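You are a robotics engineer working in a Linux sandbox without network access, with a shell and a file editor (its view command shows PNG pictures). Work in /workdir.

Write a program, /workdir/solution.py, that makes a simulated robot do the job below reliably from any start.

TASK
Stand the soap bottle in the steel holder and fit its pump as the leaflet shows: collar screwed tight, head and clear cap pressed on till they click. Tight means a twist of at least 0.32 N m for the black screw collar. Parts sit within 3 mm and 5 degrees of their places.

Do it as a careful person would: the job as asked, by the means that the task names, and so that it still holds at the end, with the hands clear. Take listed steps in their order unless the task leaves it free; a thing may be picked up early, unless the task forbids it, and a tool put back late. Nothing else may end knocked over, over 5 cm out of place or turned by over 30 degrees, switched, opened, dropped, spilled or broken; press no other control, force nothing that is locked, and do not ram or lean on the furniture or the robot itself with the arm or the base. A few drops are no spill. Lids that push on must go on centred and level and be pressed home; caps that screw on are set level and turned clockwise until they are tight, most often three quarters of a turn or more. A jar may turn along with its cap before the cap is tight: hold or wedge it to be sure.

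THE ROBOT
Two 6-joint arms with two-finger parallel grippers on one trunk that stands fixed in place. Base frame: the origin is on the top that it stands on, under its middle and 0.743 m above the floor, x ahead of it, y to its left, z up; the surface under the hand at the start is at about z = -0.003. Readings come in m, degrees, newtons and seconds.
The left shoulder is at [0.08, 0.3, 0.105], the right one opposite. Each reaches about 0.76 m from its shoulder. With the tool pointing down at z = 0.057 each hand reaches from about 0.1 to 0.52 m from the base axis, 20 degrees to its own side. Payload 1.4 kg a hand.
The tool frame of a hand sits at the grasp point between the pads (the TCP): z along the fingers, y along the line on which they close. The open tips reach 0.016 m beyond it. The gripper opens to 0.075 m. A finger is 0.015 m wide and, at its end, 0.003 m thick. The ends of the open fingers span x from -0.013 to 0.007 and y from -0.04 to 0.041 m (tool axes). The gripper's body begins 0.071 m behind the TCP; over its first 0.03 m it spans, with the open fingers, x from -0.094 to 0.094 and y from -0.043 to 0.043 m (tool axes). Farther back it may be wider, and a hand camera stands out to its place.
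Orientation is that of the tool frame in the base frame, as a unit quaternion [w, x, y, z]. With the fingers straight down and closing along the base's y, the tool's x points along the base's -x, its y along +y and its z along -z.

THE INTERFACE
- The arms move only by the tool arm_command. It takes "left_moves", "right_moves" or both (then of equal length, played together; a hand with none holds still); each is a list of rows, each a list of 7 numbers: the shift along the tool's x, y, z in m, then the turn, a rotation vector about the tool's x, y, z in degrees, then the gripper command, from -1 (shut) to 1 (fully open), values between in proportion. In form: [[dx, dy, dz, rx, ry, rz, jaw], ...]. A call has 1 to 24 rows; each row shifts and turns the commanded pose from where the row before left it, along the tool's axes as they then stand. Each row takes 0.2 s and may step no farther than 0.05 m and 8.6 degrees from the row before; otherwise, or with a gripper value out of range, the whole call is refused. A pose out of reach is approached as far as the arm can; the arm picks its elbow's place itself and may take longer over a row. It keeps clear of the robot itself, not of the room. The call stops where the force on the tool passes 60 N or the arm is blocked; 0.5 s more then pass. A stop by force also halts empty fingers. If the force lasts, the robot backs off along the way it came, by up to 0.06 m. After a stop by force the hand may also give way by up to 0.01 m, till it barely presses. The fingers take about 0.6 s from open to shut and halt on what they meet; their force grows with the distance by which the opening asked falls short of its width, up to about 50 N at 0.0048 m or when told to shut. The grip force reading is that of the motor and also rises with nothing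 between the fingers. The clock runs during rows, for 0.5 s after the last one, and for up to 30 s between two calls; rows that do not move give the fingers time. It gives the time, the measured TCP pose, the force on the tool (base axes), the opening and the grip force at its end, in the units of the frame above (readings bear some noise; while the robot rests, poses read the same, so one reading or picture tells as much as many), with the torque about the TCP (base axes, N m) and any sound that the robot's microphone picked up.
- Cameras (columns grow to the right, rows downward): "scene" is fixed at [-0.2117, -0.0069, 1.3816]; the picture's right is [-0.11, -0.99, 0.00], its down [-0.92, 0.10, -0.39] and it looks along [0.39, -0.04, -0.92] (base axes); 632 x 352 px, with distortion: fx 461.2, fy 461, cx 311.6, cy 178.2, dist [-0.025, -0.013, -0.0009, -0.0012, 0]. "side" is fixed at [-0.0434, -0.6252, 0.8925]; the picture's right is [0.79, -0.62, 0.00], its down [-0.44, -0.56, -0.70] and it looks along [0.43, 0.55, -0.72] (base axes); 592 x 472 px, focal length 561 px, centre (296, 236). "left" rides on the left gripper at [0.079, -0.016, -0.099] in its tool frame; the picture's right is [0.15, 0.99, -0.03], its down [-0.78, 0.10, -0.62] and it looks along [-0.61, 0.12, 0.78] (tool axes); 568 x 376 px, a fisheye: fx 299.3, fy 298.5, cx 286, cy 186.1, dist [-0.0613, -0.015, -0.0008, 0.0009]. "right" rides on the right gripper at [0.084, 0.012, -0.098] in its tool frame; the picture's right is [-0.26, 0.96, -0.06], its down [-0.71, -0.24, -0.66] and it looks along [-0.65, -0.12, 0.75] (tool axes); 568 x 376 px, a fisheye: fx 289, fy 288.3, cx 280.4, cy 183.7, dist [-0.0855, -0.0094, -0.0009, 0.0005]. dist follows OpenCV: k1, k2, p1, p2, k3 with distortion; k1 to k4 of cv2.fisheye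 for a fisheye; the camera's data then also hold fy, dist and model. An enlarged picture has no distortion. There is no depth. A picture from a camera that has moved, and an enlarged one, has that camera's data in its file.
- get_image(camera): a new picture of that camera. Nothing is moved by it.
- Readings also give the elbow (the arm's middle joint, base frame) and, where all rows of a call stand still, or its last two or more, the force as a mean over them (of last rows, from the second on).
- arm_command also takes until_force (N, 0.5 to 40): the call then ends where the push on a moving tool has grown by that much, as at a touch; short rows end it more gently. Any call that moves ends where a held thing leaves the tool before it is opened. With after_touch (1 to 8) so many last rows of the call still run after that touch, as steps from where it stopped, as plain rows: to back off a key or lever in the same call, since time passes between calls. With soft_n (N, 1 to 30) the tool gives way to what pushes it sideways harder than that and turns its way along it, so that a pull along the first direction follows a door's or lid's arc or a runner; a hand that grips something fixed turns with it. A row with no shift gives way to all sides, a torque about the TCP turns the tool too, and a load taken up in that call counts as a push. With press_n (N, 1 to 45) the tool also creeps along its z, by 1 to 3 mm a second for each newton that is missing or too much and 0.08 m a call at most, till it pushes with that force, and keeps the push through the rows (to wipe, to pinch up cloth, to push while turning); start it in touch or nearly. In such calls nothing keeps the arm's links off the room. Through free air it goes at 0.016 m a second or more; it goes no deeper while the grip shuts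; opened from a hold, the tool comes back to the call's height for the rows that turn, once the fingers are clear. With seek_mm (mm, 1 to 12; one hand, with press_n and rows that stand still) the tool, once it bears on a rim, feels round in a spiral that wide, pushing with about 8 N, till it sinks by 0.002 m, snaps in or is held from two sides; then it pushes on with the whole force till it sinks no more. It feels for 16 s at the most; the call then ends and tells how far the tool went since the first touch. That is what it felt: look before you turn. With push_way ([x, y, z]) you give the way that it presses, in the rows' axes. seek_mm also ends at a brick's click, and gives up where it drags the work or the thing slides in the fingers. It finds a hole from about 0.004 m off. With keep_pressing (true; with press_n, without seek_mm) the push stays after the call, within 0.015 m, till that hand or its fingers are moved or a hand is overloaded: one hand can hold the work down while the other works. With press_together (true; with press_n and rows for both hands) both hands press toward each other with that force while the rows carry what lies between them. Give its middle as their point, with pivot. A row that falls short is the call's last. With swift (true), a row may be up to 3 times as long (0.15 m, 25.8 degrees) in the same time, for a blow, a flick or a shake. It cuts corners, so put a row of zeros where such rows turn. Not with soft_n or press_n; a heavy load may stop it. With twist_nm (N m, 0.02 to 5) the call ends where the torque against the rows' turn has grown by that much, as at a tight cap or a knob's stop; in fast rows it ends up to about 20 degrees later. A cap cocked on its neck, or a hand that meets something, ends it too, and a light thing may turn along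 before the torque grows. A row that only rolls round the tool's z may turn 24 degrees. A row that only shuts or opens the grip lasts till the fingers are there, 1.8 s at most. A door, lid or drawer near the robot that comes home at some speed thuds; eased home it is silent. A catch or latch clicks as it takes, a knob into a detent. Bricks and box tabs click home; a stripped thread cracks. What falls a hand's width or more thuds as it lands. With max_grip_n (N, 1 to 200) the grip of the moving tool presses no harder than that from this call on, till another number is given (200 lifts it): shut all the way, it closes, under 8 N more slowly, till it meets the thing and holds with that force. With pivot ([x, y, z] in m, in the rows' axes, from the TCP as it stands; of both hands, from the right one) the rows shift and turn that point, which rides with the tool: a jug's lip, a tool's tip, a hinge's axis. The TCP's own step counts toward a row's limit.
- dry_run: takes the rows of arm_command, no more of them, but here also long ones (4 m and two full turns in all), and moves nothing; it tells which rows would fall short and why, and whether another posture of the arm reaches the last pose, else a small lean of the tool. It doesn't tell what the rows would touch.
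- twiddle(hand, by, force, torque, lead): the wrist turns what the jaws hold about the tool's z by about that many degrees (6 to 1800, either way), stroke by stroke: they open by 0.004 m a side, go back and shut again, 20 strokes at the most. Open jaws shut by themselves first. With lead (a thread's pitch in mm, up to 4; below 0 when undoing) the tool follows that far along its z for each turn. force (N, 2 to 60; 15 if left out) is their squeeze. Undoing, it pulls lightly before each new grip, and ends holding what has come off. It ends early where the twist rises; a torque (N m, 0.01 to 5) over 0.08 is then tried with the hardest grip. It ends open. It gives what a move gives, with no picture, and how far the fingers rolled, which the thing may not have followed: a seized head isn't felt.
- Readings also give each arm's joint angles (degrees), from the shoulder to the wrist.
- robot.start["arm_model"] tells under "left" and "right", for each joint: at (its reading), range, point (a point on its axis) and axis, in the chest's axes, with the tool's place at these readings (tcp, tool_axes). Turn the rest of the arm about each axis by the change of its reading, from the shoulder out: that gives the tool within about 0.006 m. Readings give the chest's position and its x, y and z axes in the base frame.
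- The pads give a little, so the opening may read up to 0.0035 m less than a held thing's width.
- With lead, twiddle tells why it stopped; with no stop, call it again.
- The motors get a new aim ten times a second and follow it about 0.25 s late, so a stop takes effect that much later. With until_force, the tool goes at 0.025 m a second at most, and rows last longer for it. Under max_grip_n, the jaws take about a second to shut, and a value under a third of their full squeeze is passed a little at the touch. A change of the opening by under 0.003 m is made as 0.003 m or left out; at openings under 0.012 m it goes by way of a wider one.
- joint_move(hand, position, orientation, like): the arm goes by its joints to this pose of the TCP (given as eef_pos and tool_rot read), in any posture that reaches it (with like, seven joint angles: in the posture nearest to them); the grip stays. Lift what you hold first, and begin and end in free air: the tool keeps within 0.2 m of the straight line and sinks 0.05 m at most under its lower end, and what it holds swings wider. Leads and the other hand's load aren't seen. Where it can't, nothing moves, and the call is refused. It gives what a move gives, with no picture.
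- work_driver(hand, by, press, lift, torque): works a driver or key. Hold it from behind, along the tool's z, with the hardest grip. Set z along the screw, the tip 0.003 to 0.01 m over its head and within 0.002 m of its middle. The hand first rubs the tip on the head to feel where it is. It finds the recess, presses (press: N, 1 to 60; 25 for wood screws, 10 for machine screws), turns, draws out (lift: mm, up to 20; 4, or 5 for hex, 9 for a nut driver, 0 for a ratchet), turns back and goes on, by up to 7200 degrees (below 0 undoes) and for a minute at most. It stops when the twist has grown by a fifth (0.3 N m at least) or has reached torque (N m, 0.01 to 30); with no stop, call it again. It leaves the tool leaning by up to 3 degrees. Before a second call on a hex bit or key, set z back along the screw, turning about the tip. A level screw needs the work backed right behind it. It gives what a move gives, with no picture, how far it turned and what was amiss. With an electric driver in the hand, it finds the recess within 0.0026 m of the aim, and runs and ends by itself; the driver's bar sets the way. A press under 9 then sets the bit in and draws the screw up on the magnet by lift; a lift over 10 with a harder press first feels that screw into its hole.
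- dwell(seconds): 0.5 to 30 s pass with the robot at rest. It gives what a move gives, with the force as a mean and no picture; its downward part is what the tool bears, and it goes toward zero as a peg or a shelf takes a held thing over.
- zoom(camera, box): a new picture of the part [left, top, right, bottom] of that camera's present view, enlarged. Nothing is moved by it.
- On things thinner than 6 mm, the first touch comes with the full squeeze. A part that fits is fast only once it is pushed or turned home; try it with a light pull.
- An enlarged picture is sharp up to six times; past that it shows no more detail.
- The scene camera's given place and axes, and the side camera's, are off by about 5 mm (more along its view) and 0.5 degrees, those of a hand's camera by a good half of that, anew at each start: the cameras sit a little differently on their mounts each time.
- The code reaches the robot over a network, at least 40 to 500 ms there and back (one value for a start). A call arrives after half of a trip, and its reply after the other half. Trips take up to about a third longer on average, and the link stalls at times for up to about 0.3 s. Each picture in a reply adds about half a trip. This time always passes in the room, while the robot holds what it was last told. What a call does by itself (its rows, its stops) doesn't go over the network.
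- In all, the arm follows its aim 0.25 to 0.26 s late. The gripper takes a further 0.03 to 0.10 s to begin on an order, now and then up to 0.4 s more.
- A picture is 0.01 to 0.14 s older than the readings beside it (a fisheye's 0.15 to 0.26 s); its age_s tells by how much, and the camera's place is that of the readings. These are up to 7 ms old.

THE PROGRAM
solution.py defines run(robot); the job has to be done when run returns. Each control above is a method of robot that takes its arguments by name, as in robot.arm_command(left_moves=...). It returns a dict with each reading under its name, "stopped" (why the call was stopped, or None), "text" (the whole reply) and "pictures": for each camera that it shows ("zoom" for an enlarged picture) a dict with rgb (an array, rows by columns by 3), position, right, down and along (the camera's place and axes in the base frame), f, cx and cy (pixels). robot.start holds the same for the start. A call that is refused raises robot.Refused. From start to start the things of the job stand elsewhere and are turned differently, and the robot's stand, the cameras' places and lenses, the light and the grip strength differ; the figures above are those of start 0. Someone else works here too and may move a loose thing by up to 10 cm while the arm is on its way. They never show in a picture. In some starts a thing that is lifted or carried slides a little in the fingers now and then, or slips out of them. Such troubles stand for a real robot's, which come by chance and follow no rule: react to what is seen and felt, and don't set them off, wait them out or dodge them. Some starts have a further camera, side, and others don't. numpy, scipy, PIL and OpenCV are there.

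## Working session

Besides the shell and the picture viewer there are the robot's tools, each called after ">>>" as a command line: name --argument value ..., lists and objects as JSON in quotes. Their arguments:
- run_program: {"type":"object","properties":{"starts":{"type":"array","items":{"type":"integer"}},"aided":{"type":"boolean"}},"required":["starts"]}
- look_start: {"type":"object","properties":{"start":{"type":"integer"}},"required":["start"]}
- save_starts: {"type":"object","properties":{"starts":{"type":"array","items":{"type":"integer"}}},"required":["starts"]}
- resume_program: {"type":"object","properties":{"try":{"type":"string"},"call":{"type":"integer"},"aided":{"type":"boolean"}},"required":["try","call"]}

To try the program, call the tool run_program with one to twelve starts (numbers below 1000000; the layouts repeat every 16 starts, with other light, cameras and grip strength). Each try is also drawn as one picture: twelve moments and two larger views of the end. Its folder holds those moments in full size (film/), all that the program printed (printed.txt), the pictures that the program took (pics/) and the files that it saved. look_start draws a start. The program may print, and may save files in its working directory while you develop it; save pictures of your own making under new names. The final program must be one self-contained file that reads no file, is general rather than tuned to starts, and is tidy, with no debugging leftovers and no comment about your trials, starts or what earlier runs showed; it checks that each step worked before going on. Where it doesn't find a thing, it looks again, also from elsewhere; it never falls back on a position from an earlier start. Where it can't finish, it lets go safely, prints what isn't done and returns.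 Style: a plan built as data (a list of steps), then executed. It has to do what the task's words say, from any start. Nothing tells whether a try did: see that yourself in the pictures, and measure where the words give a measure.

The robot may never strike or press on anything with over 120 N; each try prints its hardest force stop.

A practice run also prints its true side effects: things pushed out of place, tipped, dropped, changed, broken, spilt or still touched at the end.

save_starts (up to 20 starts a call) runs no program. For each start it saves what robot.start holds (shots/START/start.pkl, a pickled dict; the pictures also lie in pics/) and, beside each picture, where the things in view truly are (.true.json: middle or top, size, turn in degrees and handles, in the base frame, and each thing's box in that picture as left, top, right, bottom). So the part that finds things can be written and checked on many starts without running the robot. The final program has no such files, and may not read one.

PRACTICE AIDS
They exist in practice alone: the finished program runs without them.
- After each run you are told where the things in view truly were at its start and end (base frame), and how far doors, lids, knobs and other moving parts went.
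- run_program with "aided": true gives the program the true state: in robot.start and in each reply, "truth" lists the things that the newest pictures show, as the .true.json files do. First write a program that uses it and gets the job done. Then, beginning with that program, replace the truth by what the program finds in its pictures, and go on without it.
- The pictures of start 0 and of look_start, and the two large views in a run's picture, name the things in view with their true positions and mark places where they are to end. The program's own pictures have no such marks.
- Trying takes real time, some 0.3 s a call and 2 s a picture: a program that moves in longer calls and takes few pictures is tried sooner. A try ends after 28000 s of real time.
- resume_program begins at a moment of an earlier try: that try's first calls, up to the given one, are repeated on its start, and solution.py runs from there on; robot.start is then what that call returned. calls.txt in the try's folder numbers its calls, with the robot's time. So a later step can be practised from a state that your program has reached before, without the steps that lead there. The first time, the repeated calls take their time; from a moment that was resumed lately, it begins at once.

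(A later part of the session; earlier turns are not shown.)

```bash
cd /workdir && cat src/88_fitting.py; cat dev/x18.py dev/dbg.py dev/s.sh
```

```text
# ---------------------------------------------------------------- putting the parts together

TIP = np.array([7, 0, 16]) * MM  # the corner of the fingers that leads when the hand leans
TIGHT = 0.46  # N m by which the twist is made to grow; the collar needs 0.32
PRESS = 48  # N, the hardest push on a part that is to click
HOLD = 28  # N, the push that keeps the holder from turning
THREAD_LEAN = 14 * DEG  # with this lean the wrist stays over the collar while the hand turns


def misfit(bench, part, height):
    """How far a part is beside and above its place at a height, its tilt, and its spin off square."""
    square = seat_pose(bench, part, height, 0)
    off = place(part.pose) - place(square)
    spin = wrap(heading(axis(inv(square) @ part.pose, 0)), 90 * DEG) * (part.seat.period == 90)
    return norm(off[:2]), off[2], part.tilt, spin


def watch(bench, arm, point, tools):
    """Brings the other hand's camera to bear on a point at which an arm works: the arms that see it."""
    helper = bench.other(arm)
    own = heading(point - place(arm.tool @ arm.mount))

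    def cost(sight):
        return (abs(angle_between(sight, -UP) - 65 * DEG)
                + 0.5 * abs(abs(wrap(heading(sight) - own)) - 90 * DEG))
    swept = [body for tool in tools for body in arm.bodies(arm.needed(tool), arm.WIDEST)]
    return [arm, helper] if bench.look_from(helper, point, (0.24, 0.3, 0.37, 0.19), cost, swept) else [arm]


def line_up(bench, arms, part, height, within):
    """Brings a held part onto its base's axis at a height, upright and square."""
    arm = arms[0]
    for _ in range(5):
        beside, above, tilt, spin = misfit(bench, part, height)
        if beside < within and abs(above) < 2.5 * MM and max(tilt, abs(spin)) < 1.5 * DEG:
            return
        goal = at(place(seat_pose(bench, part, height, 0)),
                  turn_z(-spin) @ align(axis(part.pose), UP) @ part.pose) @ inv(arm.hold)
        if norm(place(goal) - place(arm.tool)) > 3 * MM or max(tilt, abs(spin)) > 3 * DEG:
            arm.line(goal)
        arm.settle(goal, place(arm.hold), 0.5 * within, 6)
        measure(bench, arms, part, 2, bench.stack)
    if misfit(bench, part, height)[0] > 2 * within:
        raise Setback(f"the {part.name} can't be lined up")


def lower(bench, arms, part):
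    """Lowers a lined-up part till it rests; where it catches, it is lifted and lined up anew."""
    arm, seat = arms[0], part.seat
    for _ in range(8):
        before = misfit(bench, part, seat.rest)[1]
        arm.line(shift(z=-before) @ arm.tool, 2 * MM, free=False)
        arm.push(place(arm.tool @ arm.hold), 3)
        measure(bench, arms, part, 2, bench.stack)
        beside, above, *_ = misfit(bench, part, seat.rest)
        if above < 2 * MM and beside < 3 * MM:
            return
        if above > before - MM or beside > 2.5 * MM:
            arm.line(shift(z=-misfit(bench, part, seat.stops[-1])[1]) @ arm.tool)
            measure(bench, arms, part, 2, bench.stack)
            line_up(bench, arms, part, seat.stops[-1], MM)
    raise Setback(f"the {part.name} doesn't go in")


def confirm(bench, arms, part, low, high):
    """Looks whether a part sits straight, between two heights; if so, it is part of the stack."""
    below = [thing for thing in bench.stack if thing is not part]
    measure(bench, arms, part, 3, below)
    beside, above, tilt, spin = misfit(bench, part, low)
    if beside > 2.6 * MM or not -1.5 < above / MM < high - low + 1.5 or max(tilt, abs(spin)) > 4.7 * DEG:
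        raise Setback(f"the {part.name} sits {beside / MM:.1f} mm aside, {above / MM:.1f} mm high "
                      f"and {max(tilt, abs(spin)) / DEG:.0f} degrees off")
    part.pose = at(place(part.pose), align(axis(part.pose), UP) @ part.pose)
    bench.stack = [*below, part]
    bench.park(*bench.arms)


def onlookers(bench, point):
    """Brings both hands' cameras to bear on a point: the arms that see it."""
    arms = [arm for other in bench.arms for arm in watch(bench, other, point, [])[1:]]
    if not arms:
        raise Setback("no hand can look at the bottle")
    return arms


def set_on(bench, part):
    """Fetches a part, lowers it into its seat under the eyes of both hands, and lets it go there."""
    seat = part.seat
    locate(bench, part)
    if misfit(bench, part, seat.rest)[0] < 6 * MM:  # it is there already, and may sit as it should
        with contextlib.suppress(Setback):
            confirm(bench, onlookers(bench, part.middle()), part, seat.home, seat.rest)
            return
    arm = fetch(bench, part)
    _, low = next(ways_to_seat(bench, arm, part, arm.hold, 2 * DEG), NO_WAY)
    if low is None:
        raise Setback(f"the {part.name} can't be seated as it is held")
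    lift = (seat.stops[0] - seat.rest) * MM * bench.scale
    bench.travel(arm, arm.needed(shift(z=lift) @ low))
    arms = watch(bench, arm, bench.stack[-1].top, [low])
    measure(bench, arms, part, 4, bench.stack)
    for height in seat.stops:
        line_up(bench, arms, part, height, (3 if height == seat.stops[0] else 1) * MM)
    lower(bench, arms, part)
    part.clicked = arm.push(place(part.pose), seat.push)
    if part.clicked:
        arm.hold = inv(arm.tool) @ shift(z=-misfit(bench, part, seat.home)[1]) @ part.pose
    let_go(arm, min(lift, 0.04))
    confirm(bench, arms, part, seat.home, seat.rest)


def press_on(bench, part):
    """Presses on the top of a part with the fingertips till it clicks."""
    if part.clicked:
        return
    gap = 0.5 * width_of(part) - 5 * MM
    for arm in bench.nearest_first(part.top):
        options = [(0, hand_pose(part.top, arm.bearing(part.top) + swing * DEG, lean * DEG) @ shift(*-TIP))
                   for swing in range(-60, 61, 20) for lean in range(6, 40, 3)]
        _, tool = next(choices(bench, arm, options, 0.025, gap, [part, bench.stack[-2]], push=PRESS), NO_WAY)
        if tool is not None:
            break
    else:
        raise Setback(f"no hand can reach the top of the {part.name}")
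    bench.travel(arm, arm.needed(shift(z=0.025) @ tool))
    arms = watch(bench, arm, part.middle(), [tool])
    arm.grip(gap)
    for height in (8 * MM, 3 * MM):
        measure(bench, arms, part, 2, bench.stack[:-1])
        tool = shift(*part.top + height * UP - apply(tool, TIP)) @ tool
        arm.line(tool)
    arm.settle(tool, TIP)
    arm.line(shift(z=-3 * MM) @ tool, free=False)
    part.clicked = arm.push(part.top, PRESS)
    arm.relax()
    arm.line(shift(z=0.015) @ tool)
    part.pose = shift(z=-misfit(bench, part, part.seat.home)[1]) @ part.pose
    confirm(bench, arms, part, part.seat.home, part.seat.home - (not part.clicked))


def thread_arc(bench, arm, collar, avoid):
    """The longest run of headings, clockwise, through which a hand can turn the collar."""
    obstacles = bench.obstacles(arm, bench.stack) + avoid
    point, opening = collar.on_axis(collar.grip.heights[0]), width_of(collar) + CLEARANCE

    def usable(facing):
        postures = [arm.joints(pads_at(point + up * UP, facing, THREAD_LEAN), 3 * DEG) for up in (-0.01, 0.01)]
        return all(q is not None for q in postures) and bench.room(arm, postures[0], obstacles, opening) > 0.012
    facings = arm.bearing(point) + np.arange(90, -91, -6) * DEG
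    return max((list(run) for good, run in itertools.groupby(facings, usable) if good), key=len, default=[])


def braces(bench, arm):
    """Ways to press the holder down with shut fingers whose edge lies against a corner of the bottle.

    For each: about the twist that it can take, the tool pose, and the pose from which it is approached.
    """
    edges = {-90: [(7, 0, 16), (7, 0, -30)], 90: [(-5, 0, 16), (-48, 0, -30)]}
    for side, skew in itertools.product(range(0, 360, 90), np.array([3, 13, 24, 35, 46]) * DEG):
        frame = bench.stack[1].body().frame @ turn_z(side * DEG + skew)
        corner = apply(turn_z(-skew), [-18.6, 18.6, 0])
        tip = np.array([math.sqrt(45 ** 2 - (corner[1] + 10) ** 2), corner[1] + 4.3, 23.5])
        for (roll, (front, back)), lean in itertools.product(edges.items(), (50, 58, 66)):
            tool = hand_pose(UP, 0, lean * DEG, roll * DEG)
            facing = heading(axis(frame, 0)) - heading(apply(tool, front) - apply(tool, back))
            tool = at(apply(frame, tip * MM), turn_z(facing) @ tool) @ shift(*np.multiply(front, -MM))
            before = shift(*0.02 * UP + 0.015 * axis(frame, 1)) @ tool
            if arm.joints(before) is not None and any(choices(bench, arm, [(0, tool)], 0.025, 0, bench.stack)):
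                force = min(0.8 * arm.strength(arm.joints(tool), apply(tool, TIP * UP)), HOLD)
                yield 0.4 * force * (tip[0] - corner[0] + 30) * MM, tool, before


def plan_screwing(bench, collar):
    """The arm that turns, its run of headings, and the other hand's poses on and over the holder."""
    found = []
    for arm, helper in itertools.permutations(bench.arms):
        for twist, tool, before in braces(bench, helper):
            arc = thread_arc(bench, arm, collar, helper.bodies(helper.needed(tool), 0))
            if len(arc) > 7:
                found.append((len(arc) * min(twist, 0.8) ** 4, arm, arc, tool, before))
    for _, arm, arc, tool, before in best_first(found):
        helper = bench.other(arm)
        if bench.route(helper, helper.needed(before), winding=True):
            return arm, arc, tool, before
    raise Setback("the hands can't get at the collar and the holder together")


def stroke(arm, centre, angle, readings):
    """Turns what the hand grips clockwise by up to an angle, ever more gently; True if it is tight.

    The twist is counted from the usual one among the readings, which is mostly the joints' friction.
    """
    start, turned, strained = arm.tool, 0.0, []
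    usual, twist = min(np.median(readings), 0.25), 0.0
    while turned < angle and twist < TIGHT:
        step = np.clip((TIGHT - twist) / 0.055, 2, 9) * DEG
        arm.follow([arm.needed(about(centre, turn_z(-turned - step * share)) @ start) for share in (0.5, 1)],
                   free=False)
        turned, twist = turned + step, arm.torque[2] - usual
        readings.append(arm.torque[2])
        strained += [twist] * int(twist > 0.2)
        if len(strained) > 10:
            if np.median(strained[-5:]) < 0.35:
                raise Setback("the holder turns along with the collar")
            return True
    return twist >= TIGHT


def screw_tight(bench, collar):
    """Turns the collar till two strokes running find it tight; the other hand holds the holder down."""
    for arm in bench.arms:
        arm.grip(0)
    arm, arc, on_holder, over_holder = plan_screwing(bench, collar)
    helper = bench.other(arm)

    def on_collar(facing):
        return pads_at(collar.on_axis(collar.grip.heights[0]), facing, THREAD_LEAN)
    bench.travel(helper, helper.needed(over_holder))
    point = bench.stack[0].top
    helper.drift = correct(bench.view(helper, point, 0.06, bench.stack), bench.stack, point) @ helper.drift
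    helper.line(shift(z=3 * MM) @ on_holder)
    helper.settle(shift(z=3 * MM) @ on_holder, TIP, 1.5 * MM, 4)
    helper.line(shift(z=-3 * MM) @ on_holder, free=False)
    helper.push(apply(helper.tool, TIP * UP), HOLD)
    arm.grip(width_of(collar) + CLEARANCE)
    bench.travel(arm, arm.needed(arm.above(on_collar(np.median(arc)), 0.045)))
    measure(bench, [arm], collar, 1, bench.stack[:-1])
    arm.line(on_collar(np.median(arc)))
    readings, tight = [0.12], 0
    for _ in range(int(2000 * DEG / (arc[0] - arc[-1]))):
        here = np.argmin(np.abs(wrap(np.array(arc) - heading(axis(arm.tool)))))
        arm.follow([arm.needed(on_collar(facing)) for facing in arc[here::-1]])
        measure(bench, [arm], collar, 1, bench.stack[:-1])
        arm.settle(on_collar(arc[0]), PADS, MM, 5)
        arm.grip(0)
        tight = tight + 1 if stroke(arm, collar.middle(), arc[0] - arc[-1] - 6 * DEG, readings) else 0
        arm.relax()
        arm.grip(width_of(collar) + CLEARANCE)
        if tight == 2:
            break
    arm.rise(0.045)
    helper.relax()
    helper.line(over_holder)
    if tight < 2:
        raise Setback("the collar turns without getting tight")
    confirm(bench, [arm], collar, collar.seat.home, collar.seat.home)
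_carry=carry_out
def print(*a): log('SETBACK' if 'Setback' in a[0] else 'PRINT',CLK[1],*a,[x.name for x in traceback.extract_tb(sys.exc_info()[2]) if x.name!='g'][1:])
def carry_out(b,step):
    if not hasattr(b,'inst'): b.inst=1;instrument(b);take(b.robot.start)
    try: r=_carry(b,step)
    except Exception: log('Error',traceback.format_exc()[-1500:]);r=False
    if step.action.__name__ in('set_on','screw_tight','press_on'): state(b)
    return r
import pickle,time,traceback,sys
np.set_printoptions(precision=2,suppress=True,linewidth=190)
LOG=open('log.txt','w')
def log(*a,p=print): p(*a,file=LOG,flush=True)
NM={'bottle board':'rack','cap board':'board'}
TRUTH={}
def take(r):
    for t in r.get('truth') or []: TRUTH[NM.get(t['name'],t['name'].split()[-1])]=t
def truth(robot):
    if not TRUTH: return
    for c in ('side','scene'):
        if c in robot.start['pictures']: take(robot.get_image(camera=c))
def err(t,pose=None):
    if t.name not in TRUTH or (t.pose is None and pose is None): return '?'
    pose=t.pose if pose is None else pose;tr=TRUTH[t.name]
    m=apply(t.body(pose).frame,t.shape.middle);c=np.array(tr['centre'])
    if t.name=='leaflet': c=apply(at(c,turn_z(tr['yaw']*DEG)),-np.array(tr['size'])/2);m=place(pose)
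    return '%s%s t%d/%d'%(t.name,((m-c)*1000).round(0).astype(int),angle_between(axis(pose),UP)/DEG,tr['tilt'])
def draw(view,bodies,cam=None):
    cam=view.pose if cam is None else cam
    im=(255*np.clip(view.rgb/np.percentile(view.rgb,99.7),0,1)**0.8).astype(np.uint8)
    for b in bodies:
        P,D=visible_edges(b,place(cam),bodies,view.screens(cam))
        for u in lens_pixels(view.lens,apply(inv(cam)@b.frame,P)):
            if np.abs(u).max()<3000: cv2.circle(im,tuple(np.round(u*8).astype(int)),9,(255,0,0),-1,cv2.LINE_AA,3)
    return im
def keep(name,im): cv2.imwrite(name+'.jpg',im[...,::-1])
def plain(v): return dict(pic=v.lens,T=v.pose)
CLK=[0,0];SHOT=[0];LAST={}
def state(b):
    if not TRUTH: return
    truth(b.robot);h=np.array(TRUTH['holder']['centre'])
    log('TRUE',*['%s%s y%d t%d'%(n,((np.array(TRUTH[n]['centre'])-h*(n!='holder'))*1000).round().astype(int),TRUTH[n]['yaw'],TRUTH[n]['tilt']) for n in ('holder','bottle','pump','collar','head','cap') if n in TRUTH])
def shot(tag,views,bodies,cams):
    SHOT[0]+=1;ims=[cv2.resize(draw(v,bodies,c),(480,480)) for v,c in zip(views,cams)];keep('m%03d_%s'%(SHOT[0],tag),np.hstack(ims));return '#%d'%SHOT[0]
def dump(b):
    keep=lambda o:{k:v for k,v in vars(o).items() if isinstance(v,(np.ndarray,float,bool,int))}
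    pickle.dump(dict(start=b.robot.start,bench=keep(b),cams=b.cameras,arms=[keep(a) for a in b.arms],things={n:keep(t) for n,t in b.things.items()},stack=[t.name for t in b.stack],calls=CLK[1]),open('state%d.pkl'%CLK[1],'wb'))
def restore(robot,path):
    d=pickle.load(open('/workdir/runs/'+path+'.pkl','rb'));now=dict(robot.start);robot.start.update(d['start']);b=Bench(robot)
    vars(b).update(d['bench']);b.cameras=d['cams'];b.stack=[b.things[n] for n in d['stack']];CLK[1]=d['calls']
    for a,v in zip(b.arms,d['arms']): vars(a).update(v);q=a.q;a.note(now);log('restored',(a.q-q)/DEG)
    for n,v in d['things'].items(): vars(b.things[n]).update(v)
    instrument(b);take(now);return b
def instrument(b):
    G=globals();R=b.robot
    class P:
        def __getattr__(s,k):
            f=getattr(R,k)
            if k not in('arm_command','zoom','get_image','dwell'): return f
            def g(**kw):
                r=f(**kw);CLK[1]+=1;CLK[0]=r.get('clock',CLK[0])
                if r.get('stopped') or r.get('heard'): log('   !!',CLK,r.get('stopped'),r.get('heard'))
                if 'out of reach' in r['text']: log('   OOR',[l for l in r['text'].split('\n') if 'reach' in l or 'joint' in l],len(kw.get('left_moves') or kw['right_moves']),LAST.get('goal'))
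                return r
            return g
    b.robot=P()
    for a in b.arms: a.robot=b.robot
    def wrapf(name,after=None,before=None,ns=G):
        f=ns[name] if ns is G else getattr(ns,name)
        def g(*a,**k):
            if before: before(*a,**k)
            try: r=f(*a,**k)
            except Setback as e:
                if name=='measure': after(None,*a,**k)
                raise
            if after: after(r,*a,**k)
            return r
        g.__name__=name
        if ns is G: G[name]=g
        else: setattr(ns,name,g)
    def mf(part,h): m=misfit(b,part,h);return 'side %.1f z %.1f tilt %.1f spin %.1f'%(m[0]*1e3,m[1]*1e3/b.scale+h,m[2]/DEG,m[3]/DEG)
    wrapf('lay',lambda r,views,cams,part,pose,spread,others=():(LAST.get('views') is not views or r[0].support>LAST['r'][0].support) and LAST.update(r=r,views=views,things=[part,*others]))
    def am(r,bench,arms,part,tilt,stack=()):
        m,P=LAST['r'];n=len(arms);a=arms[0]
        log('  meas',CLK[1],part.name,shot(part.name,LAST['views'],[t.body(p) for t,p in zip(LAST['things'],P[n:])],P),'sc',m.scores[:,0],m.scores[:,-1] if stack else '',mf(part,0)+(' P%.2f'%(misfit(b,b.things['pump'],0)[1]*1e3/b.scale) if len(stack)>2 else '') if stack else 'at %s t%.0f'%((part.middle()*1000).round(1),part.tilt/DEG),'hold %s'%(apply(inv(a.tool),part.on_axis(part.grip.heights[0]))*1000).round(1))
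    wrapf('measure',am)
    def ar(r,views,part,point): log('  recog',CLK[1],part.name,shot('r'+part.name,views,[part.body(r[1])],[v.pose for v in views]),r[0].scores.ravel(),'sup %d'%r[0].support,r[2],(part.middle(r[1])*1000).round(),'t%d h%d'%(angle_between(axis(r[1]),UP)/DEG,heading(axis(r[1]))/DEG))
    def dr(views,part,point):
        if part.name in('head','cap','collar'):
            truth(b.robot);pickle.dump(dict(name=part.name,point=point,scale=b.scale,truth=TRUTH.get(part.name),ground=b.ground(point),views=[dict(pic=v.lens,T=v.pose,fingers=[r[0].frame for r in v.riders]) for v in views]),open('rec%d_%s.pkl'%(CLK[1],part.name),'wb'))
    wrapf('recognise',ar,dr)
    wrapf('plan_grasp',lambda r,bench,part:log(' plan',part.name,r[0].name,'direct' if r[2] is None else 'LAYOVER %d'%(r[2]/DEG),'q',(r[0].joints(r[1])/DEG).round(),'lean %d'%(angle_between(axis(r[1]),-UP)/DEG)))
    wrapf('watch',lambda r,*a:log(' watch',*[(x.name,(x.q/DEG).round()) for x in r]))
    wrapf('plan_screwing',lambda r,*a:log(' screw',r[0].name,'arc',len(r[1])*6-6,'helper',(b.other(r[0]).joints(r[2])/DEG).round()))
    wrapf('push',lambda r,a,p,f:log('  push',CLK[1],f,'click' if r else '','F',a.force),ns=Arm)
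    wrapf('grip',lambda r,a,w,f=200:w<a.opening-.002 and log('  gripped %.1f'%(a.opening*1000)),ns=Arm)
    wrapf('travel',None,lambda b,a,q:LAST.update(goal=((a.q/DEG).round(),(q/DEG).round())),ns=Bench)
    TQ=[]
    wrapf('note',lambda r,a,rep:TQ.append(a.torque[2]),ns=Arm)
    wrapf('stroke',lambda r,a,*k:log('  stroke',CLK[1],r,' '.join('%d'%(100*t) for t in TQ),'F',a.force),lambda *a:TQ.clear())
    for n in ('set_on','screw_tight','press_on'): wrapf(n,None,lambda bench,part,n=n:log('==',n,part.name,CLK,'cpu %d'%time.process_time()) or dump(b))
    wrapf('fit',lambda r,views,*a:len(views)>6 and log('calib',len(views),np.sort(r.scores[:-1].T)[:,-2],r.scores[-1],'least',r.scores.max(1).min()))
    wrapf('survey',lambda r,b:truth(b.robot) or log('survey',CLK,*[err(t) for t in b.things.values()]))
    wrapf('inspect',lambda r,b,t:r or log(' not there',t.name,CLK[1]))
    wrapf('plan_view',lambda r,rob,name,cam:log(' planview',name,CLK[1]) or keep('plan%d'%CLK[1],r.rgb))
    wrapf('stand_down',lambda r,b:log(' stood down',CLK[1]) or state(b))
    PLAN[:]=[s._replace(action=G[s.action.__name__]) for s in PLAN]
#!/bin/sh
# summary of a run: dev/s.sh 032
cd /workdir; for d in runs/$1_*; do echo "--- $d"; grep -h "^ plan \|^ screw\|not there\|PRINT\|^calib\|MISSED\|!!\|OOR\|Setback\|Error\|SETBACK\|Refused\|stroke.*True\|push.* 48 " $d/log.txt | grep -v raise | sed 's/array//g; s/  */ /g; s/\.\([] ]\)/\1/g' | cut -c1-${2:-130}; grep TRUE $d/log.txt | tail -1 | sed 's/  */ /g'; done
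```

```bash
cd /workdir && for s in 58 61; do ls runs/047_start$s | head -20; cat runs/047_start$s/printed.txt | tail -20; tail -5 runs/047_start$s/calls.txt | cut -c1-200; cat runs/047_start$s/log.txt | cut -c1-200; done; cat src/75_survey.py; free -m; cat /sys/fs/cgroup/memory.max /sys/fs/cgroup/memory.events 2>/dev/null
```

```text
calls.txt
film
film.png
log.txt
pics
plan19.jpg
printed.txt
solution.py
70 126.3 s zoom
71 127.3 s zoom
72 128.1 s zoom
73 128.9 s zoom
74 129.6 s zoom
 planview scene 19
survey [15.5, 21] leaflet[-3  1 10] t0/0 holder[-3  3 10] t0/0 rack[-4  1 10] t0/0 board[-7  6 10] t0/0 bottle[0 1 3] t0/0 pump[-2  0 11] t0/0 collar[-3  3  2] t0/0 head[-2  3  3] t0/0 cap[-3  3  2] t
survey [15.5, 23] leaflet[-3  1 10] t0/0 holder[-3  3 10] t0/0 rack[-4  1 10] t0/0 board[-7  6 10] t0/0 bottle[0 1 3] t0/0 pump[-2  0 11] t0/0 collar[-3  3  2] t0/0 head[-2  3  3] t0/0 cap[-3  3  2] t
calls.txt
film
film.png
log.txt
pics
plan26.jpg
printed.txt
solution.py
69 100.2 s zoom
70 100.4 s zoom
71 100.7 s zoom
72 100.9 s zoom
73 101.1 s zoom
 planview scene 26
survey [14.2, 28] leaflet[25 -3  7] t0/0 holder[18 -4  6] t0/0 rack[20 -4  7] t0/0 board[17 -4  6] t0/0 bottle[23  1 -3] t2/0 pump[21 -4  8] t0/0 collar[17 -4  6] t1/0 head[18 -3 -1] t0/0 cap[17 -6  6
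survey [14.2, 30] leaflet[25 -3  7] t0/0 holder[18 -4  6] t0/0 rack[20 -4  7] t0/0 board[17 -4  6] t0/0 bottle[23  1 -3] t2/0 pump[21 -4  8] t0/0 collar[17 -4  6] t1/0 head[18 -3 -1] t0/0 cap[17 -6  6
# ---------------------------------------------------------------- finding the things

FIELD = np.array([[-0.05, -0.56], [0.70, 0.48]])  # the corners of the part of the table that is searched
LANDMARKS = ("holder", "rack", "board")


def plan_view(robot, name, camera, scale=1500):
    """The table as a fixed camera sees it, pieced together and redrawn as a plan."""
    whole = robot.get_image(camera=name)["pictures"][name]
    xs, ys = (np.arange(far, near, -1 / scale) for near, far in FIELD.T)
    points = apply(inv(camera), np.dstack([*np.meshgrid(xs, ys, indexing="ij"), np.outer(xs, 0 * ys)]))
    pixels = lens_pixels(whole, points)
    rough = sample(whole["rgb"], pixels).astype(np.float32)
    size = np.array(whole["rgb"].shape[1::-1])
    tile = size * whole["f"] / (scale * norm(place(camera) - [*FIELD.mean(axis=0), 0]))
    low, high = (np.clip(bound(pixels, axis=(0, 1)), 0, size) for bound in (np.min, np.max))
    counts = np.ceil((high - low) / tile / 0.97).astype(int)
    plan = rough.copy()
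    for corner in itertools.product(*map(np.linspace, low, np.maximum(high - tile, low), counts)):
        box = np.r_[corner, np.minimum(corner + tile, size)]
        if np.all((pixels[::8, ::8] > box[:2]) & (pixels[::8, ::8] < box[2:]), axis=2).sum() > 30:
            part = robot.zoom(camera=name, box=box.tolist())["pictures"]["zoom"]
            within = lens_pixels(part, points)
            inside = np.all((within > 0) & (within < np.array(part["rgb"].shape[1::-1]) - 1), axis=2)
            values = sample(part["rgb"], within)[inside]
            plan[inside] = values * np.median(rough[inside] / (values + 0.5), axis=0)
    return level_view(plan, place(camera), scale, np.all((pixels > 0) & (pixels < size - 1), axis=2))


def level_view(plan, eye, scale, shown):
    """A plan of the table as the view of a camera that looks straight down."""
    plan[~shown] = np.median(plan[shown], axis=0)
    cy, cx = (FIELD[1] - eye[:2]) * scale
    view = View({"rgb": np.uint8(np.minimum(plan, 255)), "f": scale * eye[2], "cx": cx, "cy": cy},
                at(eye, turn_z(-90 * DEG) @ turn_x(math.pi)))
    view.open = cv2.erode(np.float32(shown), None, iterations=6)
    return view


def outlooks(bench):
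    """Views of the table from one place after another, for as long as more are wanted."""
    def cleared(view):
        view.blank([bench.stand, *(body for arm in bench.arms for body in arm.bodies(arm.q, arm.opening))], 5)
        for thing in bench.resting():
            view.leave_out(thing.body())
        return view
    for name, camera in bench.cameras.items():
        bench.park(*bench.arms)
        yield cleared(plan_view(bench.robot, name, camera))
    for spot in block((0.38, 0.14), (-0.3, -0.01, 0.28), [bench.table]):
        arm = bench.nearest_first(spot)[0]
        bench.park(bench.other(arm))
        if bench.look_from(arm, spot, (0.36, 0.42), slanted(arm.bearing(spot), 70 * DEG)):
            yield cleared(arm.view(spot, 0.2))


def pump_in_post(bench, view, pose):
    """The score and pose of the pump in the post of a rack that stands at a pose."""
    post = apply(bench.things["rack"].body(pose).frame, POST * MM)
    return refine(view, bench.things["pump"], shift(*post), 3)


def likeness(tone, other):
    """How alike two colours are (0 to 1); their hues count for more than their lightness."""
    apart = np.subtract(tone, other)
    return 1 / (1 + (apart.mean() / 0.35) ** 2 + (apart.std() / 0.06) ** 2)


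def backing(bench, view, thing, pose):
    """How much, besides its edges, speaks for a thing being at a pose (0 to 1)."""
    if thing.name == "rack":
        return pump_in_post(bench, view, pose)[0]
    frame, points = thing.body(pose).frame, thing.shape.points
    tone = view.tone(apply(frame, 0.6 * points + 0.4 * points.mean(axis=0)))
    signs = [likeness(tone - view.ground_tone, thing.colour)]
    if thing.name == "leaflet":  # the paper has to end at this corner
        beside = block(range(-70, -10, 5), (2, 5), (0,)), block(range(20, 100, 5), (-20, -8), (0,))
        signs += [np.std(view.tone(apply(frame, patch * MM)) - tone) / 0.06 for patch in beside]
    return min(signs)


def sightings(bench, view, thing):
    """The poses in which a view may show a thing, the likeliest first."""
    if thing.name == "pump" and bench.things["rack"].pose is not None:
        score, pose = pump_in_post(bench, view, bench.things["rack"].pose)
        if score > 0.42:
            yield pose
    step = max(0.12 * view.pose[2, 3], 0.05)
    spots = block(*(np.arange(near + step / 2, far, step) for near, far in FIELD.T), [bench.table])
    others, found = [other.body() for other in bench.resting([thing])], []
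    for score, pose in search(view, thing, spots[view.holds(view.pixels(spots))], 0.55 * step):
        if (all(shape.gaps(apply(inv(frame), [thing.middle(pose)]))[0] > 0 for shape, frame in others)
                and any(norm(place(pose) - arm.chain.base) < 0.575 for arm in bench.arms)
                and all(norm(place(pose) - point) > 0.03 for point in thing.not_at)):
            found.append((0.7 * score + 0.3 * backing(bench, view, thing, pose), pose))
    yield from (pose for score, pose in best_first(found) if score > 0.3)


def survey(bench):
    """Looks for all things, from one outlook after another till the landmarks are among those found."""
    views = outlooks(bench)
    while missing := [name for name in LANDMARKS if bench.things[name].pose is None]:
        view = next(views, None)
        if view is None:
            raise Setback(f"the {missing[0]} is nowhere to be seen")
        for thing in bench.things.values():
            if thing.pose is None:
                thing.pose = next(sightings(bench, view, thing), None)
                if thing.pose is not None:
                    view.leave_out(thing.body())
               total        used        free      shared  buff/cache   available
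Mem:            3984         357        3353          13         516        3627
Swap:              0           0           0
```

```bash
cd /workdir && grep -n "== set_on head" runs/047_start57/log.txt; awk '/== set_on head/{f=1} f' runs/047_start57/log.txt | head -32 | sed 's/array//g; s/  */ /g' | cut -c1-190; ls runs/047_start57/*.pkl
```

```text
127:== set_on head [909.5, 627] cpu 121
== set_on head [909.5, 627] cpu 121
 recog 639 head #61 [0.81 0.8 ] sup 196 True [ 235. -336. 15.] t0 h59
 plan head right direct q [ -8. -17. 50. 54. 11. -79.] lean 11
 meas 644 head #62 sc [0.76] at [ 234.5 -337.7 13.7] t0 hold [11.8 -1.6 52.5]
 meas 646 head #63 sc [0.8] at [ 234.1 -339. 13.4] t0 hold [ 7.1 0.3 27.9]
 meas 648 head #64 sc [0.8] at [ 233.4 -338.7 13.6] t0 hold [ 2.2 -0.4 7.7]
 gripped 19.2
 meas 652 head #65 sc [0.76] at [ 233.6 -339.6 51.4] t0 hold [0.9 0.4 7. ]
 watch ('right', ([38., 4., -5., 80., -2., 5.])) ('left', ([-78., -16., 45., 5., 26., 72.]))
 meas 660 head #66 sc [0.76 0.54] [0.59 0.58] side 0.8 z 57.6 tilt 0.7 spin -0.8 P106.18 hold [0.3 0.1 8. ]
 meas 664 head #67 sc [0.71 0.54] [0.61 0.59] side 0.9 z 42.7 tilt 0.3 spin -0.3 P106.32 hold [ 0. -0. 8.2]
 push 666 3 F [1.4 1.3 4.1]
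 meas 668 head #68 sc [0.72 0.58] [0.61 0.61] side 0.2 z 39.2 tilt 0.4 spin -1.3 P106.34 hold [0.1 0. 8.1]
 !! [996.6, 678] stopped in row 2 (right hand): the force on the tool passed its limit at 60 N (the readings are from after the stop); the commanded pose is now the measured one snap
SETBACK 678 Setback in the step 'set the head on the pump': the right arm stopped: stopped in row 2 (right hand): the force on the tool passed its limit at 60 N (the readings are from after 
 gripped 19.2
 gripped 19.2
 stood down 699
TRUE holder[ 286 -126 12] y142 t0 bottle[ -36 -120 10] y-34 t89 pump[ -49 -141 10] y149 t89 collar[ -62 -166 11] y151 t89 head[ -81 -202 10] y-25 t85 cap[ 26 -259 3] y96 t90
 recog 708 holder #69 [0.23 0.27] sup -70 False [ 285. -126. 72.] t1 h-172
 not there holder 708
 planview scene 728
 recog 734 holder #70 [0.27 0.3 ] sup -21 True [ 286. -126. 73.] t0 h-96
 not there holder 734
 planview side 750
 recog 760 holder #71 [0.28 0.29] sup -17 True [ 286. -126. 73.] t0 h-115
 not there holder 760
 recog 772 holder #72 [0.24 0.27] sup -59 True [ 285. -126. 72.] t1 h-158
 not there holder 772
 recog 780 holder #73 [0.28 0.29] sup -14 True [ 287. -124. 72.] t0 h22
 not there holder 780
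SETBACK 798 Setback in the step 'set the head on the pump': the holder is nowhere to be seen. ['locate_stack', 'locate']
runs/047_start57/rec107_head.pkl
runs/047_start57/rec119_collar.pkl
runs/047_start57/rec307_collar.pkl
runs/047_start57/rec639_head.pkl
runs/047_start57/rec95_cap.pkl
runs/047_start57/state119.pkl
runs/047_start57/state222.pkl
runs/047_start57/state295.pkl
runs/047_start57/state351.pkl
runs/047_start57/state627.pkl
```

View /workdir/runs/047_start57/film.png

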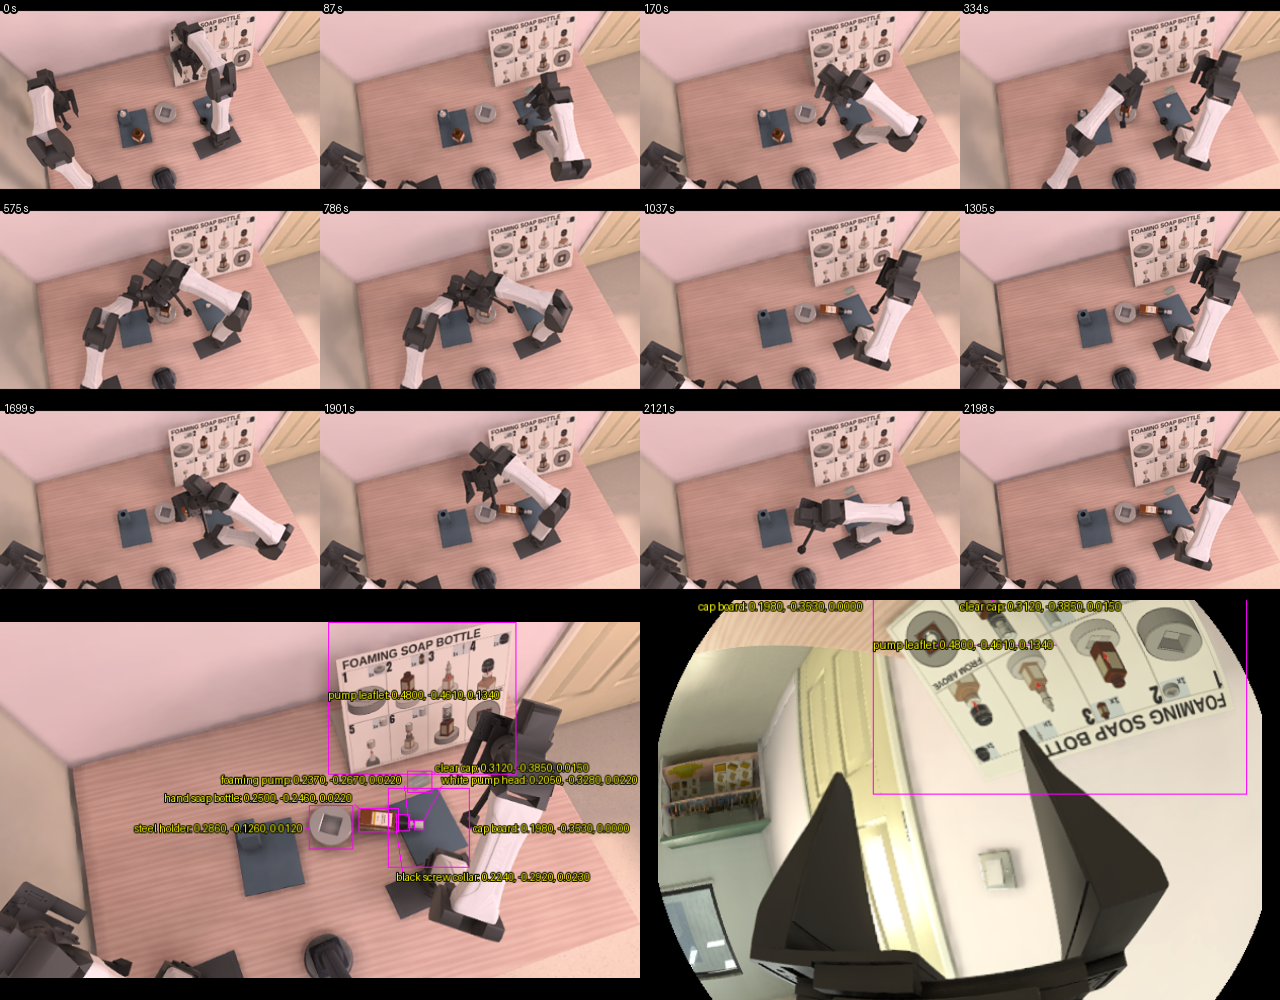

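```bash
cd /workdir; for s in 48 52 53 54 55 60; do echo "-- $s"; grep -B3 -A6 "left the tool" runs/047_start$s/log.txt | head -24| sed 's/array//g; s/  */ /g' | cut -c1-260; done
```

```text
-- 48
 meas 658 cap #61 sc [0.61] at [ 461.1 -185.6 14.4] t90 hold [-22.5 0.8 50.6]
 meas 660 cap #62 sc [0.67] at [ 461.9 -186.9 16.5] t90 hold [-6.8 2.1 24.1]
 meas 662 cap #63 sc [0.73] at [ 464.1 -185.8 16.2] t90 hold [-0.9 -3. 9.1]
 !! [1036.6, 669] stopped in row 1 (right hand): the held thing left the tool; the commanded pose is now the measured one None
SETBACK 669 Setback in the step 'set the clear cap on the collar': the right arm stopped: stopped in row 1 (right hand): the held thing left the tool; the commanded pose is now the measured one. ['set_on', 'fetch', 'pick', 'rise', 'line', 'follow', 'play']
 gripped 35.8
 stood down 685
TRUE holder[275 -43 13] y173 t0 bottle[ 0 -1 49] y83 t0 pump[ 0 -1 74] y-111 t0 collar[ 0 -1 104] y98 t0 head[ 0 -3 144] y-9 t1 cap[ 184 -142 3] y20 t90
 recog 694 holder #64 [0.63 0.62] sup 536 True [281. -42. 82.] t0 h-23
== set_on cap [1079.2, 694] cpu 151
 recog 705 cap #65 [0.58 0.45] sup 85 True [ 464. -185. 14.] t90 h109
-- 52
 meas 716 cap #62 sc [0.47] at [ 345.5 -305.7 19.3] t89 hold [-19.4 -0.9 48.4]
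 meas 718 cap #63 sc [0.49] at [ 345.9 -303.2 19.4] t89 hold [-10.6 0.2 24.6]
 meas 720 cap #64 sc [0.52] at [ 346. -305.1 18.9] t89 hold [ 1.8 0.4 10.5]
 !! [1425.2, 723] stopped in row 1 (right hand): the held thing left the tool; the commanded pose is now the measured one None
SETBACK 723 Setback in the step 'set the clear cap on the collar': the right arm stopped: stopped in row 1 (right hand): the held thing left the tool; the commanded pose is now the measured one. ['set_on', 'fetch', 'pick', 'rise', 'line', 'follow', 'play']
 gripped 34.6
 stood down 739
TRUE holder[252 -95 7] y0 t0 bottle[ 0 0 48] y179 t0 pump[-1 -1 72] y47 t0 collar[ 0 0 101] y-70 t0 head[ 0 1 139] y178 t1 cap[ 92 -214 10] y-5 t90
 recog 751 holder #65 [0.6 0.56] sup 456 True [250. -95. 76.] t0 h-52
== set_on cap [1479.7, 751] cpu 210
 recog 761 cap #66 [0.43 0.31] sup 30 True [ 352. -306. 11.] t86 h90
-- 53
 meas 621 cap #63 sc [0.69] at [ 234.6 -404.3 12.7] t91 hold [-19.6 2.9 47. ]
 meas 623 cap #64 sc [0.69] at [ 234.7 -404.1 13.1] t91 hold [-9.3 -0.4 24.3]
 meas 625 cap #65 sc [0.73] at [ 235.1 -403.9 12.8] t91 hold [ 0.4 -0.5 7.9]
 !! [877.1, 626] stopped in row 1 (right hand): the held thing left the tool; the commanded pose is now the measured one None
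SETBACK 626 Setback in the step 'set the clear cap on the collar': the right arm stopped: stopped in row 1 (right hand): the held thing left the tool; the commanded pose is now the measured one. ['set_on', 'fetch', 'pick', 'grip', 'play']
 stood down 635
TRUE holder[269 -22 10] y-45 t0 bottle[ 0 0 48] y-45 t0 pump[ 0 -1 73] y-157 t0 collar[ 0 0 102] y-51 t0 head[ 2 1 142] y135 t1 cap[ -72 -399 304] y-143 t14
 !! [892.4, 638] None thud
 recog 646 holder #66 [0.63 0.58] sup 505 True [283. -17. 76.] t0 h-108
== set_on cap [902.6, 646] cpu 154
 recog 658 cap #67 [0.03 0.1 ] sup -68 False [ 213. -396. 52.] t82 h169
-- 54
 meas 685 cap #67 sc [0.63] at [ 303.9 -334.2 22.2] t89 hold [-19.9 -4.5 48.4]
 meas 687 cap #68 sc [0.68] at [ 304.1 -334.3 22.2] t89 hold [-10.1 1.3 24.6]
 meas 689 cap #69 sc [0.66] at [ 303.6 -333.4 22.3] t89 hold [1.5 0.7 7.2]
 !! [1252.7, 691] stopped in row 2 (right hand): the held thing left the tool; the commanded pose is now the measured one None
SETBACK 691 Setback in the step 'set the clear cap on the collar': the right arm stopped: stopped in row 2 (right hand): the held thing left the tool; the commanded pose is now the measured one. ['set_on', 'fetch', 'pick', 'rise', 'line', 'follow', 'play']
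 gripped 36.9
 stood down 705
TRUE holder[319 -71 16] y157 t0 bottle[ 0 1 49] y-113 t0 pump[-1 1 74] y-59 t0 collar[ 0 1 104] y-29 t0 head[ -2 -1 144] y-23 t2 cap[ -10 -269 11] y1 t90
 recog 714 holder #70 [0.61 0.59] sup 512 True [314. -69. 81.] t0 h-150
== set_on cap [1290.3, 714] cpu 138
 recog 724 cap #71 [0.65 0.54] sup 115 True [ 308. -339. 22.] t89 h-88
-- 55
 meas 704 cap #67 sc [0.56] at [ 242.4 -305.8 21.3] t89 hold [-2.8 -1.7 53.4]
 meas 706 cap #68 sc [0.58] at [ 242.5 -305.5 21.4] t89 hold [-4.6 -0.3 27.7]
 meas 708 cap #69 sc [0.58] at [ 242.8 -305.2 21.5] t89 hold [ 0.9 -0.4 8.6]
 !! [1147.5, 709] stopped in row 1 (right hand): the held thing left the tool; the commanded pose is now the measured one None
SETBACK 709 Setback in the step 'set the clear cap on the collar': the right arm stopped: stopped in row 1 (right hand): the held thing left the tool; the commanded pose is now the measured one. ['set_on', 'fetch', 'pick', 'grip', 'play']
 stood down 719
TRUE holder[ 359 -139 13] y35 t0 bottle[ 0 0 46] y124 t0 pump[ 0 0 69] y-57 t0 collar[ 0 0 97] y-40 t0 head[ -2 -1 135] y-57 t1 cap[-160 -276 306] y155 t148
 !! [1166.5, 722] None thud
 recog 728 holder #70 [0.67 0.7 ] sup 656 True [ 360. -140. 74.] t0 h-20
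== set_on cap [1206.2, 728] cpu 147
 recog 738 cap #71 [0.19 0.14] sup -42 False [ 246. -304. 1.] t77 h104
-- 60
```

```bash
cd /workdir && cat src/60_things.py | sed -n 60,145p; grep -h "OOR" runs/047_start5[23]/log.txt | cut -c1-520 | sed 's/array//g; s/  */ /g' | sed -n '1p;4,5p'
```

```text
    @property
    def top(self):
        return self.on_axis(np.vstack(self.shape.corners)[:, 2].max() / MM)

    @property
    def tilt(self):
        return angle_between(axis(self.pose), UP)


def all_things():
    """In the order in which they are looked for."""
    blue, white, black = (-0.7, -0.48, -0.18), (0.17, 0.24, 0.37), (-1.15, -1.03, -0.84)
    steel, brown, glass = (-0.11, -0.02, 0.14), (-0.6, -0.92, -1.3), (-0.3, -0.14, 0.03)
    toward_robot = [turn_z(yaw * DEG) for yaw in range(-160, -20, 4)]
    upright, overturned = rests([0], 360), rests([180], 360)
    return {thing.name: thing for thing in (
        Thing("leaflet", leaflet_shape(), white, toward_robot, toward_robot),
        Thing("holder", holder_shape(), steel, rests([0], 30, period=90), rests([0], 7.5, period=90)),
        Thing("rack", rack_shape(), blue, rests([0], 6), rests([0], 4)),
        Thing("board", board_shape(), blue, rests([0], 6, period=180), rests([0], 4, period=180)),
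        Thing("bottle", bottle_shape(), brown, rests([0], 15, period=90) + rests([90], 15),
              rests([0], 10, period=90) + rests([13], 45, range(0, 90, 15)) + rests([90], 7.5)),
        Thing("pump", pump_shape(), white, rests([83], 10), rests([83], 5), upright),
        Thing("collar", collar_shape(), black, upright + rests([90], 72),
              upright + rests([13], 45) + rests([90], 15), overturned),
        Thing("head", head_shape(), white, rests([0], 90) + rests([90], 72, [90]),
              rests([0], 15) + rests([90], 20, (60, 120, 180, 240, 300)) + rests([72], 20),
              rests([180], 15)),
        Thing("cap", cap_shape(), glass, upright + rests([90], 15, period=180),
              upright + rests([90], 7.5, period=180), rests([80], 15)))}


def sweep(view, thing, poses, radius, detail, by_colour=0.4):
    """Slides a thing from each pose over a picture, staying level: a (score, pose) for each."""
    scale = view.magnification(np.mean([thing.middle(pose) for pose in poses], axis=0))
    shrink = max(1, round(np.ptp(thing.shape.points, axis=0).max() * scale / detail))
    span, found = int(radius * scale / shrink) + 1, []
    for pose in poses:
        body = thing.body(pose)
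        scores = edge_scores(view, [body], span, shrink, screened=radius < 0.023)
        if by_colour:
            scores += by_colour * outline_scores(view, body, thing.colour, span, shrink)
        score, moved = summit(scores, shrink)
        middle = apply(body.frame, thing.shape.points.mean(axis=0))
        found.append((score, shift(*view.on_level(view.pixels(middle) + moved, middle[2]) - middle) @ pose))
    return found


def best_first(found):
    return sorted(found, key=lambda entry: -entry[0])


def search(view, thing, spots, radius):
    """Looks for a thing within a radius of spots on the ground: (score, pose), best first."""
    def laid(spots, rests):
        rests = [shift(z=-thing.heights(rest)[0]) @ at(-thing.middle(rest) * [1, 1, 0], rest) for rest in rests]
        return [shift(*spot) @ rest for spot in spots for rest in rests]
    detail, most = (28, 8) if thing.shape.opaque else (40, 16)
    places, found = [], []
    for _, pose in best_first(sweep(view, thing, laid(spots, thing.rough_rests), radius, detail)):
        spot = np.r_[thing.middle(pose)[:2], spots[0][2]]
        if len(places) < most and all(norm(spot - other) > 0.025 for other in places):
            places.append(spot)
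    for spot in places:
        tried = []
        for rough, pose in best_first(sweep(view, thing, laid([spot], thing.fine_rests), 0.02, 50))[:3]:
            fine, pose = refine(view, thing, pose, 1 + min(thing.shape.radius // 0.04, 3))
            tried.append(((rough + fine) / 2, pose))
        found.append(best_first(tried)[0])
    return best_first(found)


def refine(view, thing, pose, shrink):
    """Lays a thing's shape closely over a picture: its score and pose."""
    middle, flat = thing.middle(pose), thing.shape.radius > 0.075

    def moved(values):
        return about(middle, from_steps(values)) @ pose

    def arrange(values):
        size = np.diag([*1 + values[6] + values[7:], 1 + values[6], 1])
        return [view.pose], [thing.body(moved(values) @ size)]
    tilt, stretch = (0.3 * DEG, 0.015) if flat else (4 * DEG, 1e-4)
    match = fit([view], arrange, [4 * MM, 4 * MM, 3 * MM, tilt, tilt, 6 * DEG, 0.02, stretch, stretch],
                (2 + 2 * shrink, 2 + 2 * shrink, 2 + shrink, 2 + shrink, 3, 2, 2))
    return match.score, moved(match.values)
 OOR ['left_joint angles: [86.0, 21.7, 0.0, 133.3, -25.9, 142.0, -51.0]', "left hand out of reach, approached as far as the arm can: row 2 (row 2: the arm would meet the robot's body; short by 0.013 m and 3.0 degrees)", 'right_joint angles: [-40.5, -32.1, 0.0, 86.3, 83.1, 89.2, -0.9]', "left joints allow a turn about the tool's z of: [0.0, -170.0]"] 3 (([ 39., -33., -3., 82., 1., -1.]), ([-86., 15., 46., -22., 54., 51.]))
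 OOR ['left_joint angles: [-40.7, -33.2, 0.0, 87.8, 82.7, 90.0, 0.2]', 'right_joint angles: [-19.9, -3.5, 0.0, 125.7, 85.6, 81.5, 14.2]', "right hand out of reach, approached as far as the arm can: row 14 (row 14: the arm would meet the robot's body; short by 0.016 m and 5.0 degrees)", "right joints allow a turn about the tool's z of: [0.0, -70.0]"] 14 (([-40., -32., -4., 83., 0., 0.]), ([-18., -2., 40., 85., 10., 16.]))
 OOR ['left_joint angles: [-41.3, -34.1, 0.0, 88.1, 82.6, 89.2, 0.3]', 'right_joint angles: [-19.9, -3.6, 0.0, 126.0, 85.5, 81.5, 14.2]', "right hand out of reach, approached as far as the arm can: row 1 (row 1: the arm would meet the robot's body; short by 0.004 m and 3.0 degrees)", "right joints allow a turn about the tool's z of: [0.0, -70.0]"] 5 (([-40., -32., -4., 83., 0., 0.]), ([-18., -2., 40., 85., 10., 16.]))
```

```bash
cd /workdir && sed -n 1,60p src/60_things.py; grep -l "left the tool" runs/*/log.txt; for d in runs/04[1-7]_*; do echo -n "$d: "; awk '/== set_on cap/{f=1} f' $d/log.txt | grep "gripped" | tr -d '\n'; echo; done
```

```text
# ---------------------------------------------------------------- the things of the job

# How a part is taken: at which heights on its axis, how wide it is there, from which sides while it
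# stands and while it lies, how far the fingers close beyond that width, with what force at most, and
# how far it is lifted.
Grip = namedtuple("Grip", "heights width standing lying squeeze force lift")
# How it goes on its base: the heights of its origin at which it is lined up, at which it comes to rest
# and at which it is home; the turns that it may have, the push before it is let go, the hand's most lean.
Seat = namedtuple("Seat", "base stops rest home period push lean")

ALL_ROUND, SQUARE, ENDS, SIDES = range(0, 360, 10), range(0, 360, 90), (0, 180), (90, 270)
GRIPS = {  # grips after the first serve to get a part out of a corner
    "bottle": [Grip((60, 72), 44.2, SQUARE, ENDS, 30, 35, 45)],
    "pump": [Grip((15,), 17.3, ALL_ROUND, ENDS, 17, 35, 112)],
    "collar": [Grip((12.5,), 37.4, ALL_ROUND, ENDS, 30, 200, 55), Grip((13,), 26, (), SIDES, 20, 20, 40)],
    "head": [Grip((12.5,), 20.1, (*range(-20, 21, 10), *range(160, 201, 10)), SQUARE, 20, 200, 40)],
    "cap": [Grip((34,), 37.5, ALL_ROUND, ENDS, 2.8, 8, 55), Grip((25,), 50, (), SIDES, 5, 8, 40)],
}
SEATS = {
    "bottle": Seat("holder", (52, 36), 10.5, 10.5, 90, 4, 80),
    "pump": Seat("bottle", (218, 143), 106, 106, 10, 4, 80),
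    "collar": Seat("pump", (55, 6), -5, -13, 10, 3, 45),
    "head": Seat("pump", (60, 43.5), 38.5, 28, 90, 48, 36),
    "cap": Seat("collar", (78, 65, 30), 20, 18.2, 10, 4, 80),
}


def rests(tilts, step, spins=(0,), period=360):
    """Orientations: spun about the own axis, then tilted, then turned about the vertical by steps."""
    return [turn_z(yaw * DEG) @ turn_y(tilt * DEG) @ turn_z(spin * DEG)
            for tilt in tilts for yaw in np.arange(0, period, step) for spin in spins]


class Thing:
    """A thing on the table: its shape, its colour, the ways it can rest, and where it is."""

    def __init__(self, name, shape, colour, rough_rests, fine_rests, rare_rests=()):
        """The colour is told from the table's, in logarithms. Rare rests show only from nearby."""
        self.name, self.shape, self.colour = name, shape, colour
        self.rough_rests, self.fine_rests, self.rare_rests = rough_rests, fine_rests, list(rare_rests)
        self.grip, self.seat = GRIPS.get(name, [None])[0], SEATS.get(name)
        self.pose, self.size = None, np.eye(4)
        self.not_at = []  # places at which it seemed to be from afar, but isn't
        self.clicked = False

    def body(self, pose=None):
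        return Body(self.shape, (self.pose if pose is None else pose) @ self.size)

    def on_axis(self, height, pose=None):
        return apply(self.body(pose).frame, [0, 0, height * MM])

    def middle(self, pose=None):
        return self.on_axis(self.shape.middle[2] / MM, pose)

    def heights(self, pose=None):
        """Those of its lowest and highest point."""
        heights = apply(self.body(pose).frame, np.vstack(self.shape.corners))[:, 2]
        return heights.min(), heights.max()

    @property
runs/047_start48/log.txt
runs/047_start52/log.txt
runs/047_start53/log.txt
runs/047_start54/log.txt
runs/047_start55/log.txt
runs/041_start35: 
runs/041_start40: 
runs/042_start40: 
runs/043_start21: 
runs/044_start3: 
runs/045_start3: 
runs/046_start40: 
runs/046_start45: 
runs/046_start47: 
runs/046_start62: 
runs/047_start48:   gripped 35.8
runs/047_start49: 
runs/047_start50: 
runs/047_start52:   gripped 34.6
runs/047_start53: 
runs/047_start54:   gripped 36.9
runs/047_start55: 
runs/047_start57: 
runs/047_start58: 
runs/047_start59: 
runs/047_start60:   gripped 35.4
runs/047_start61: 
```

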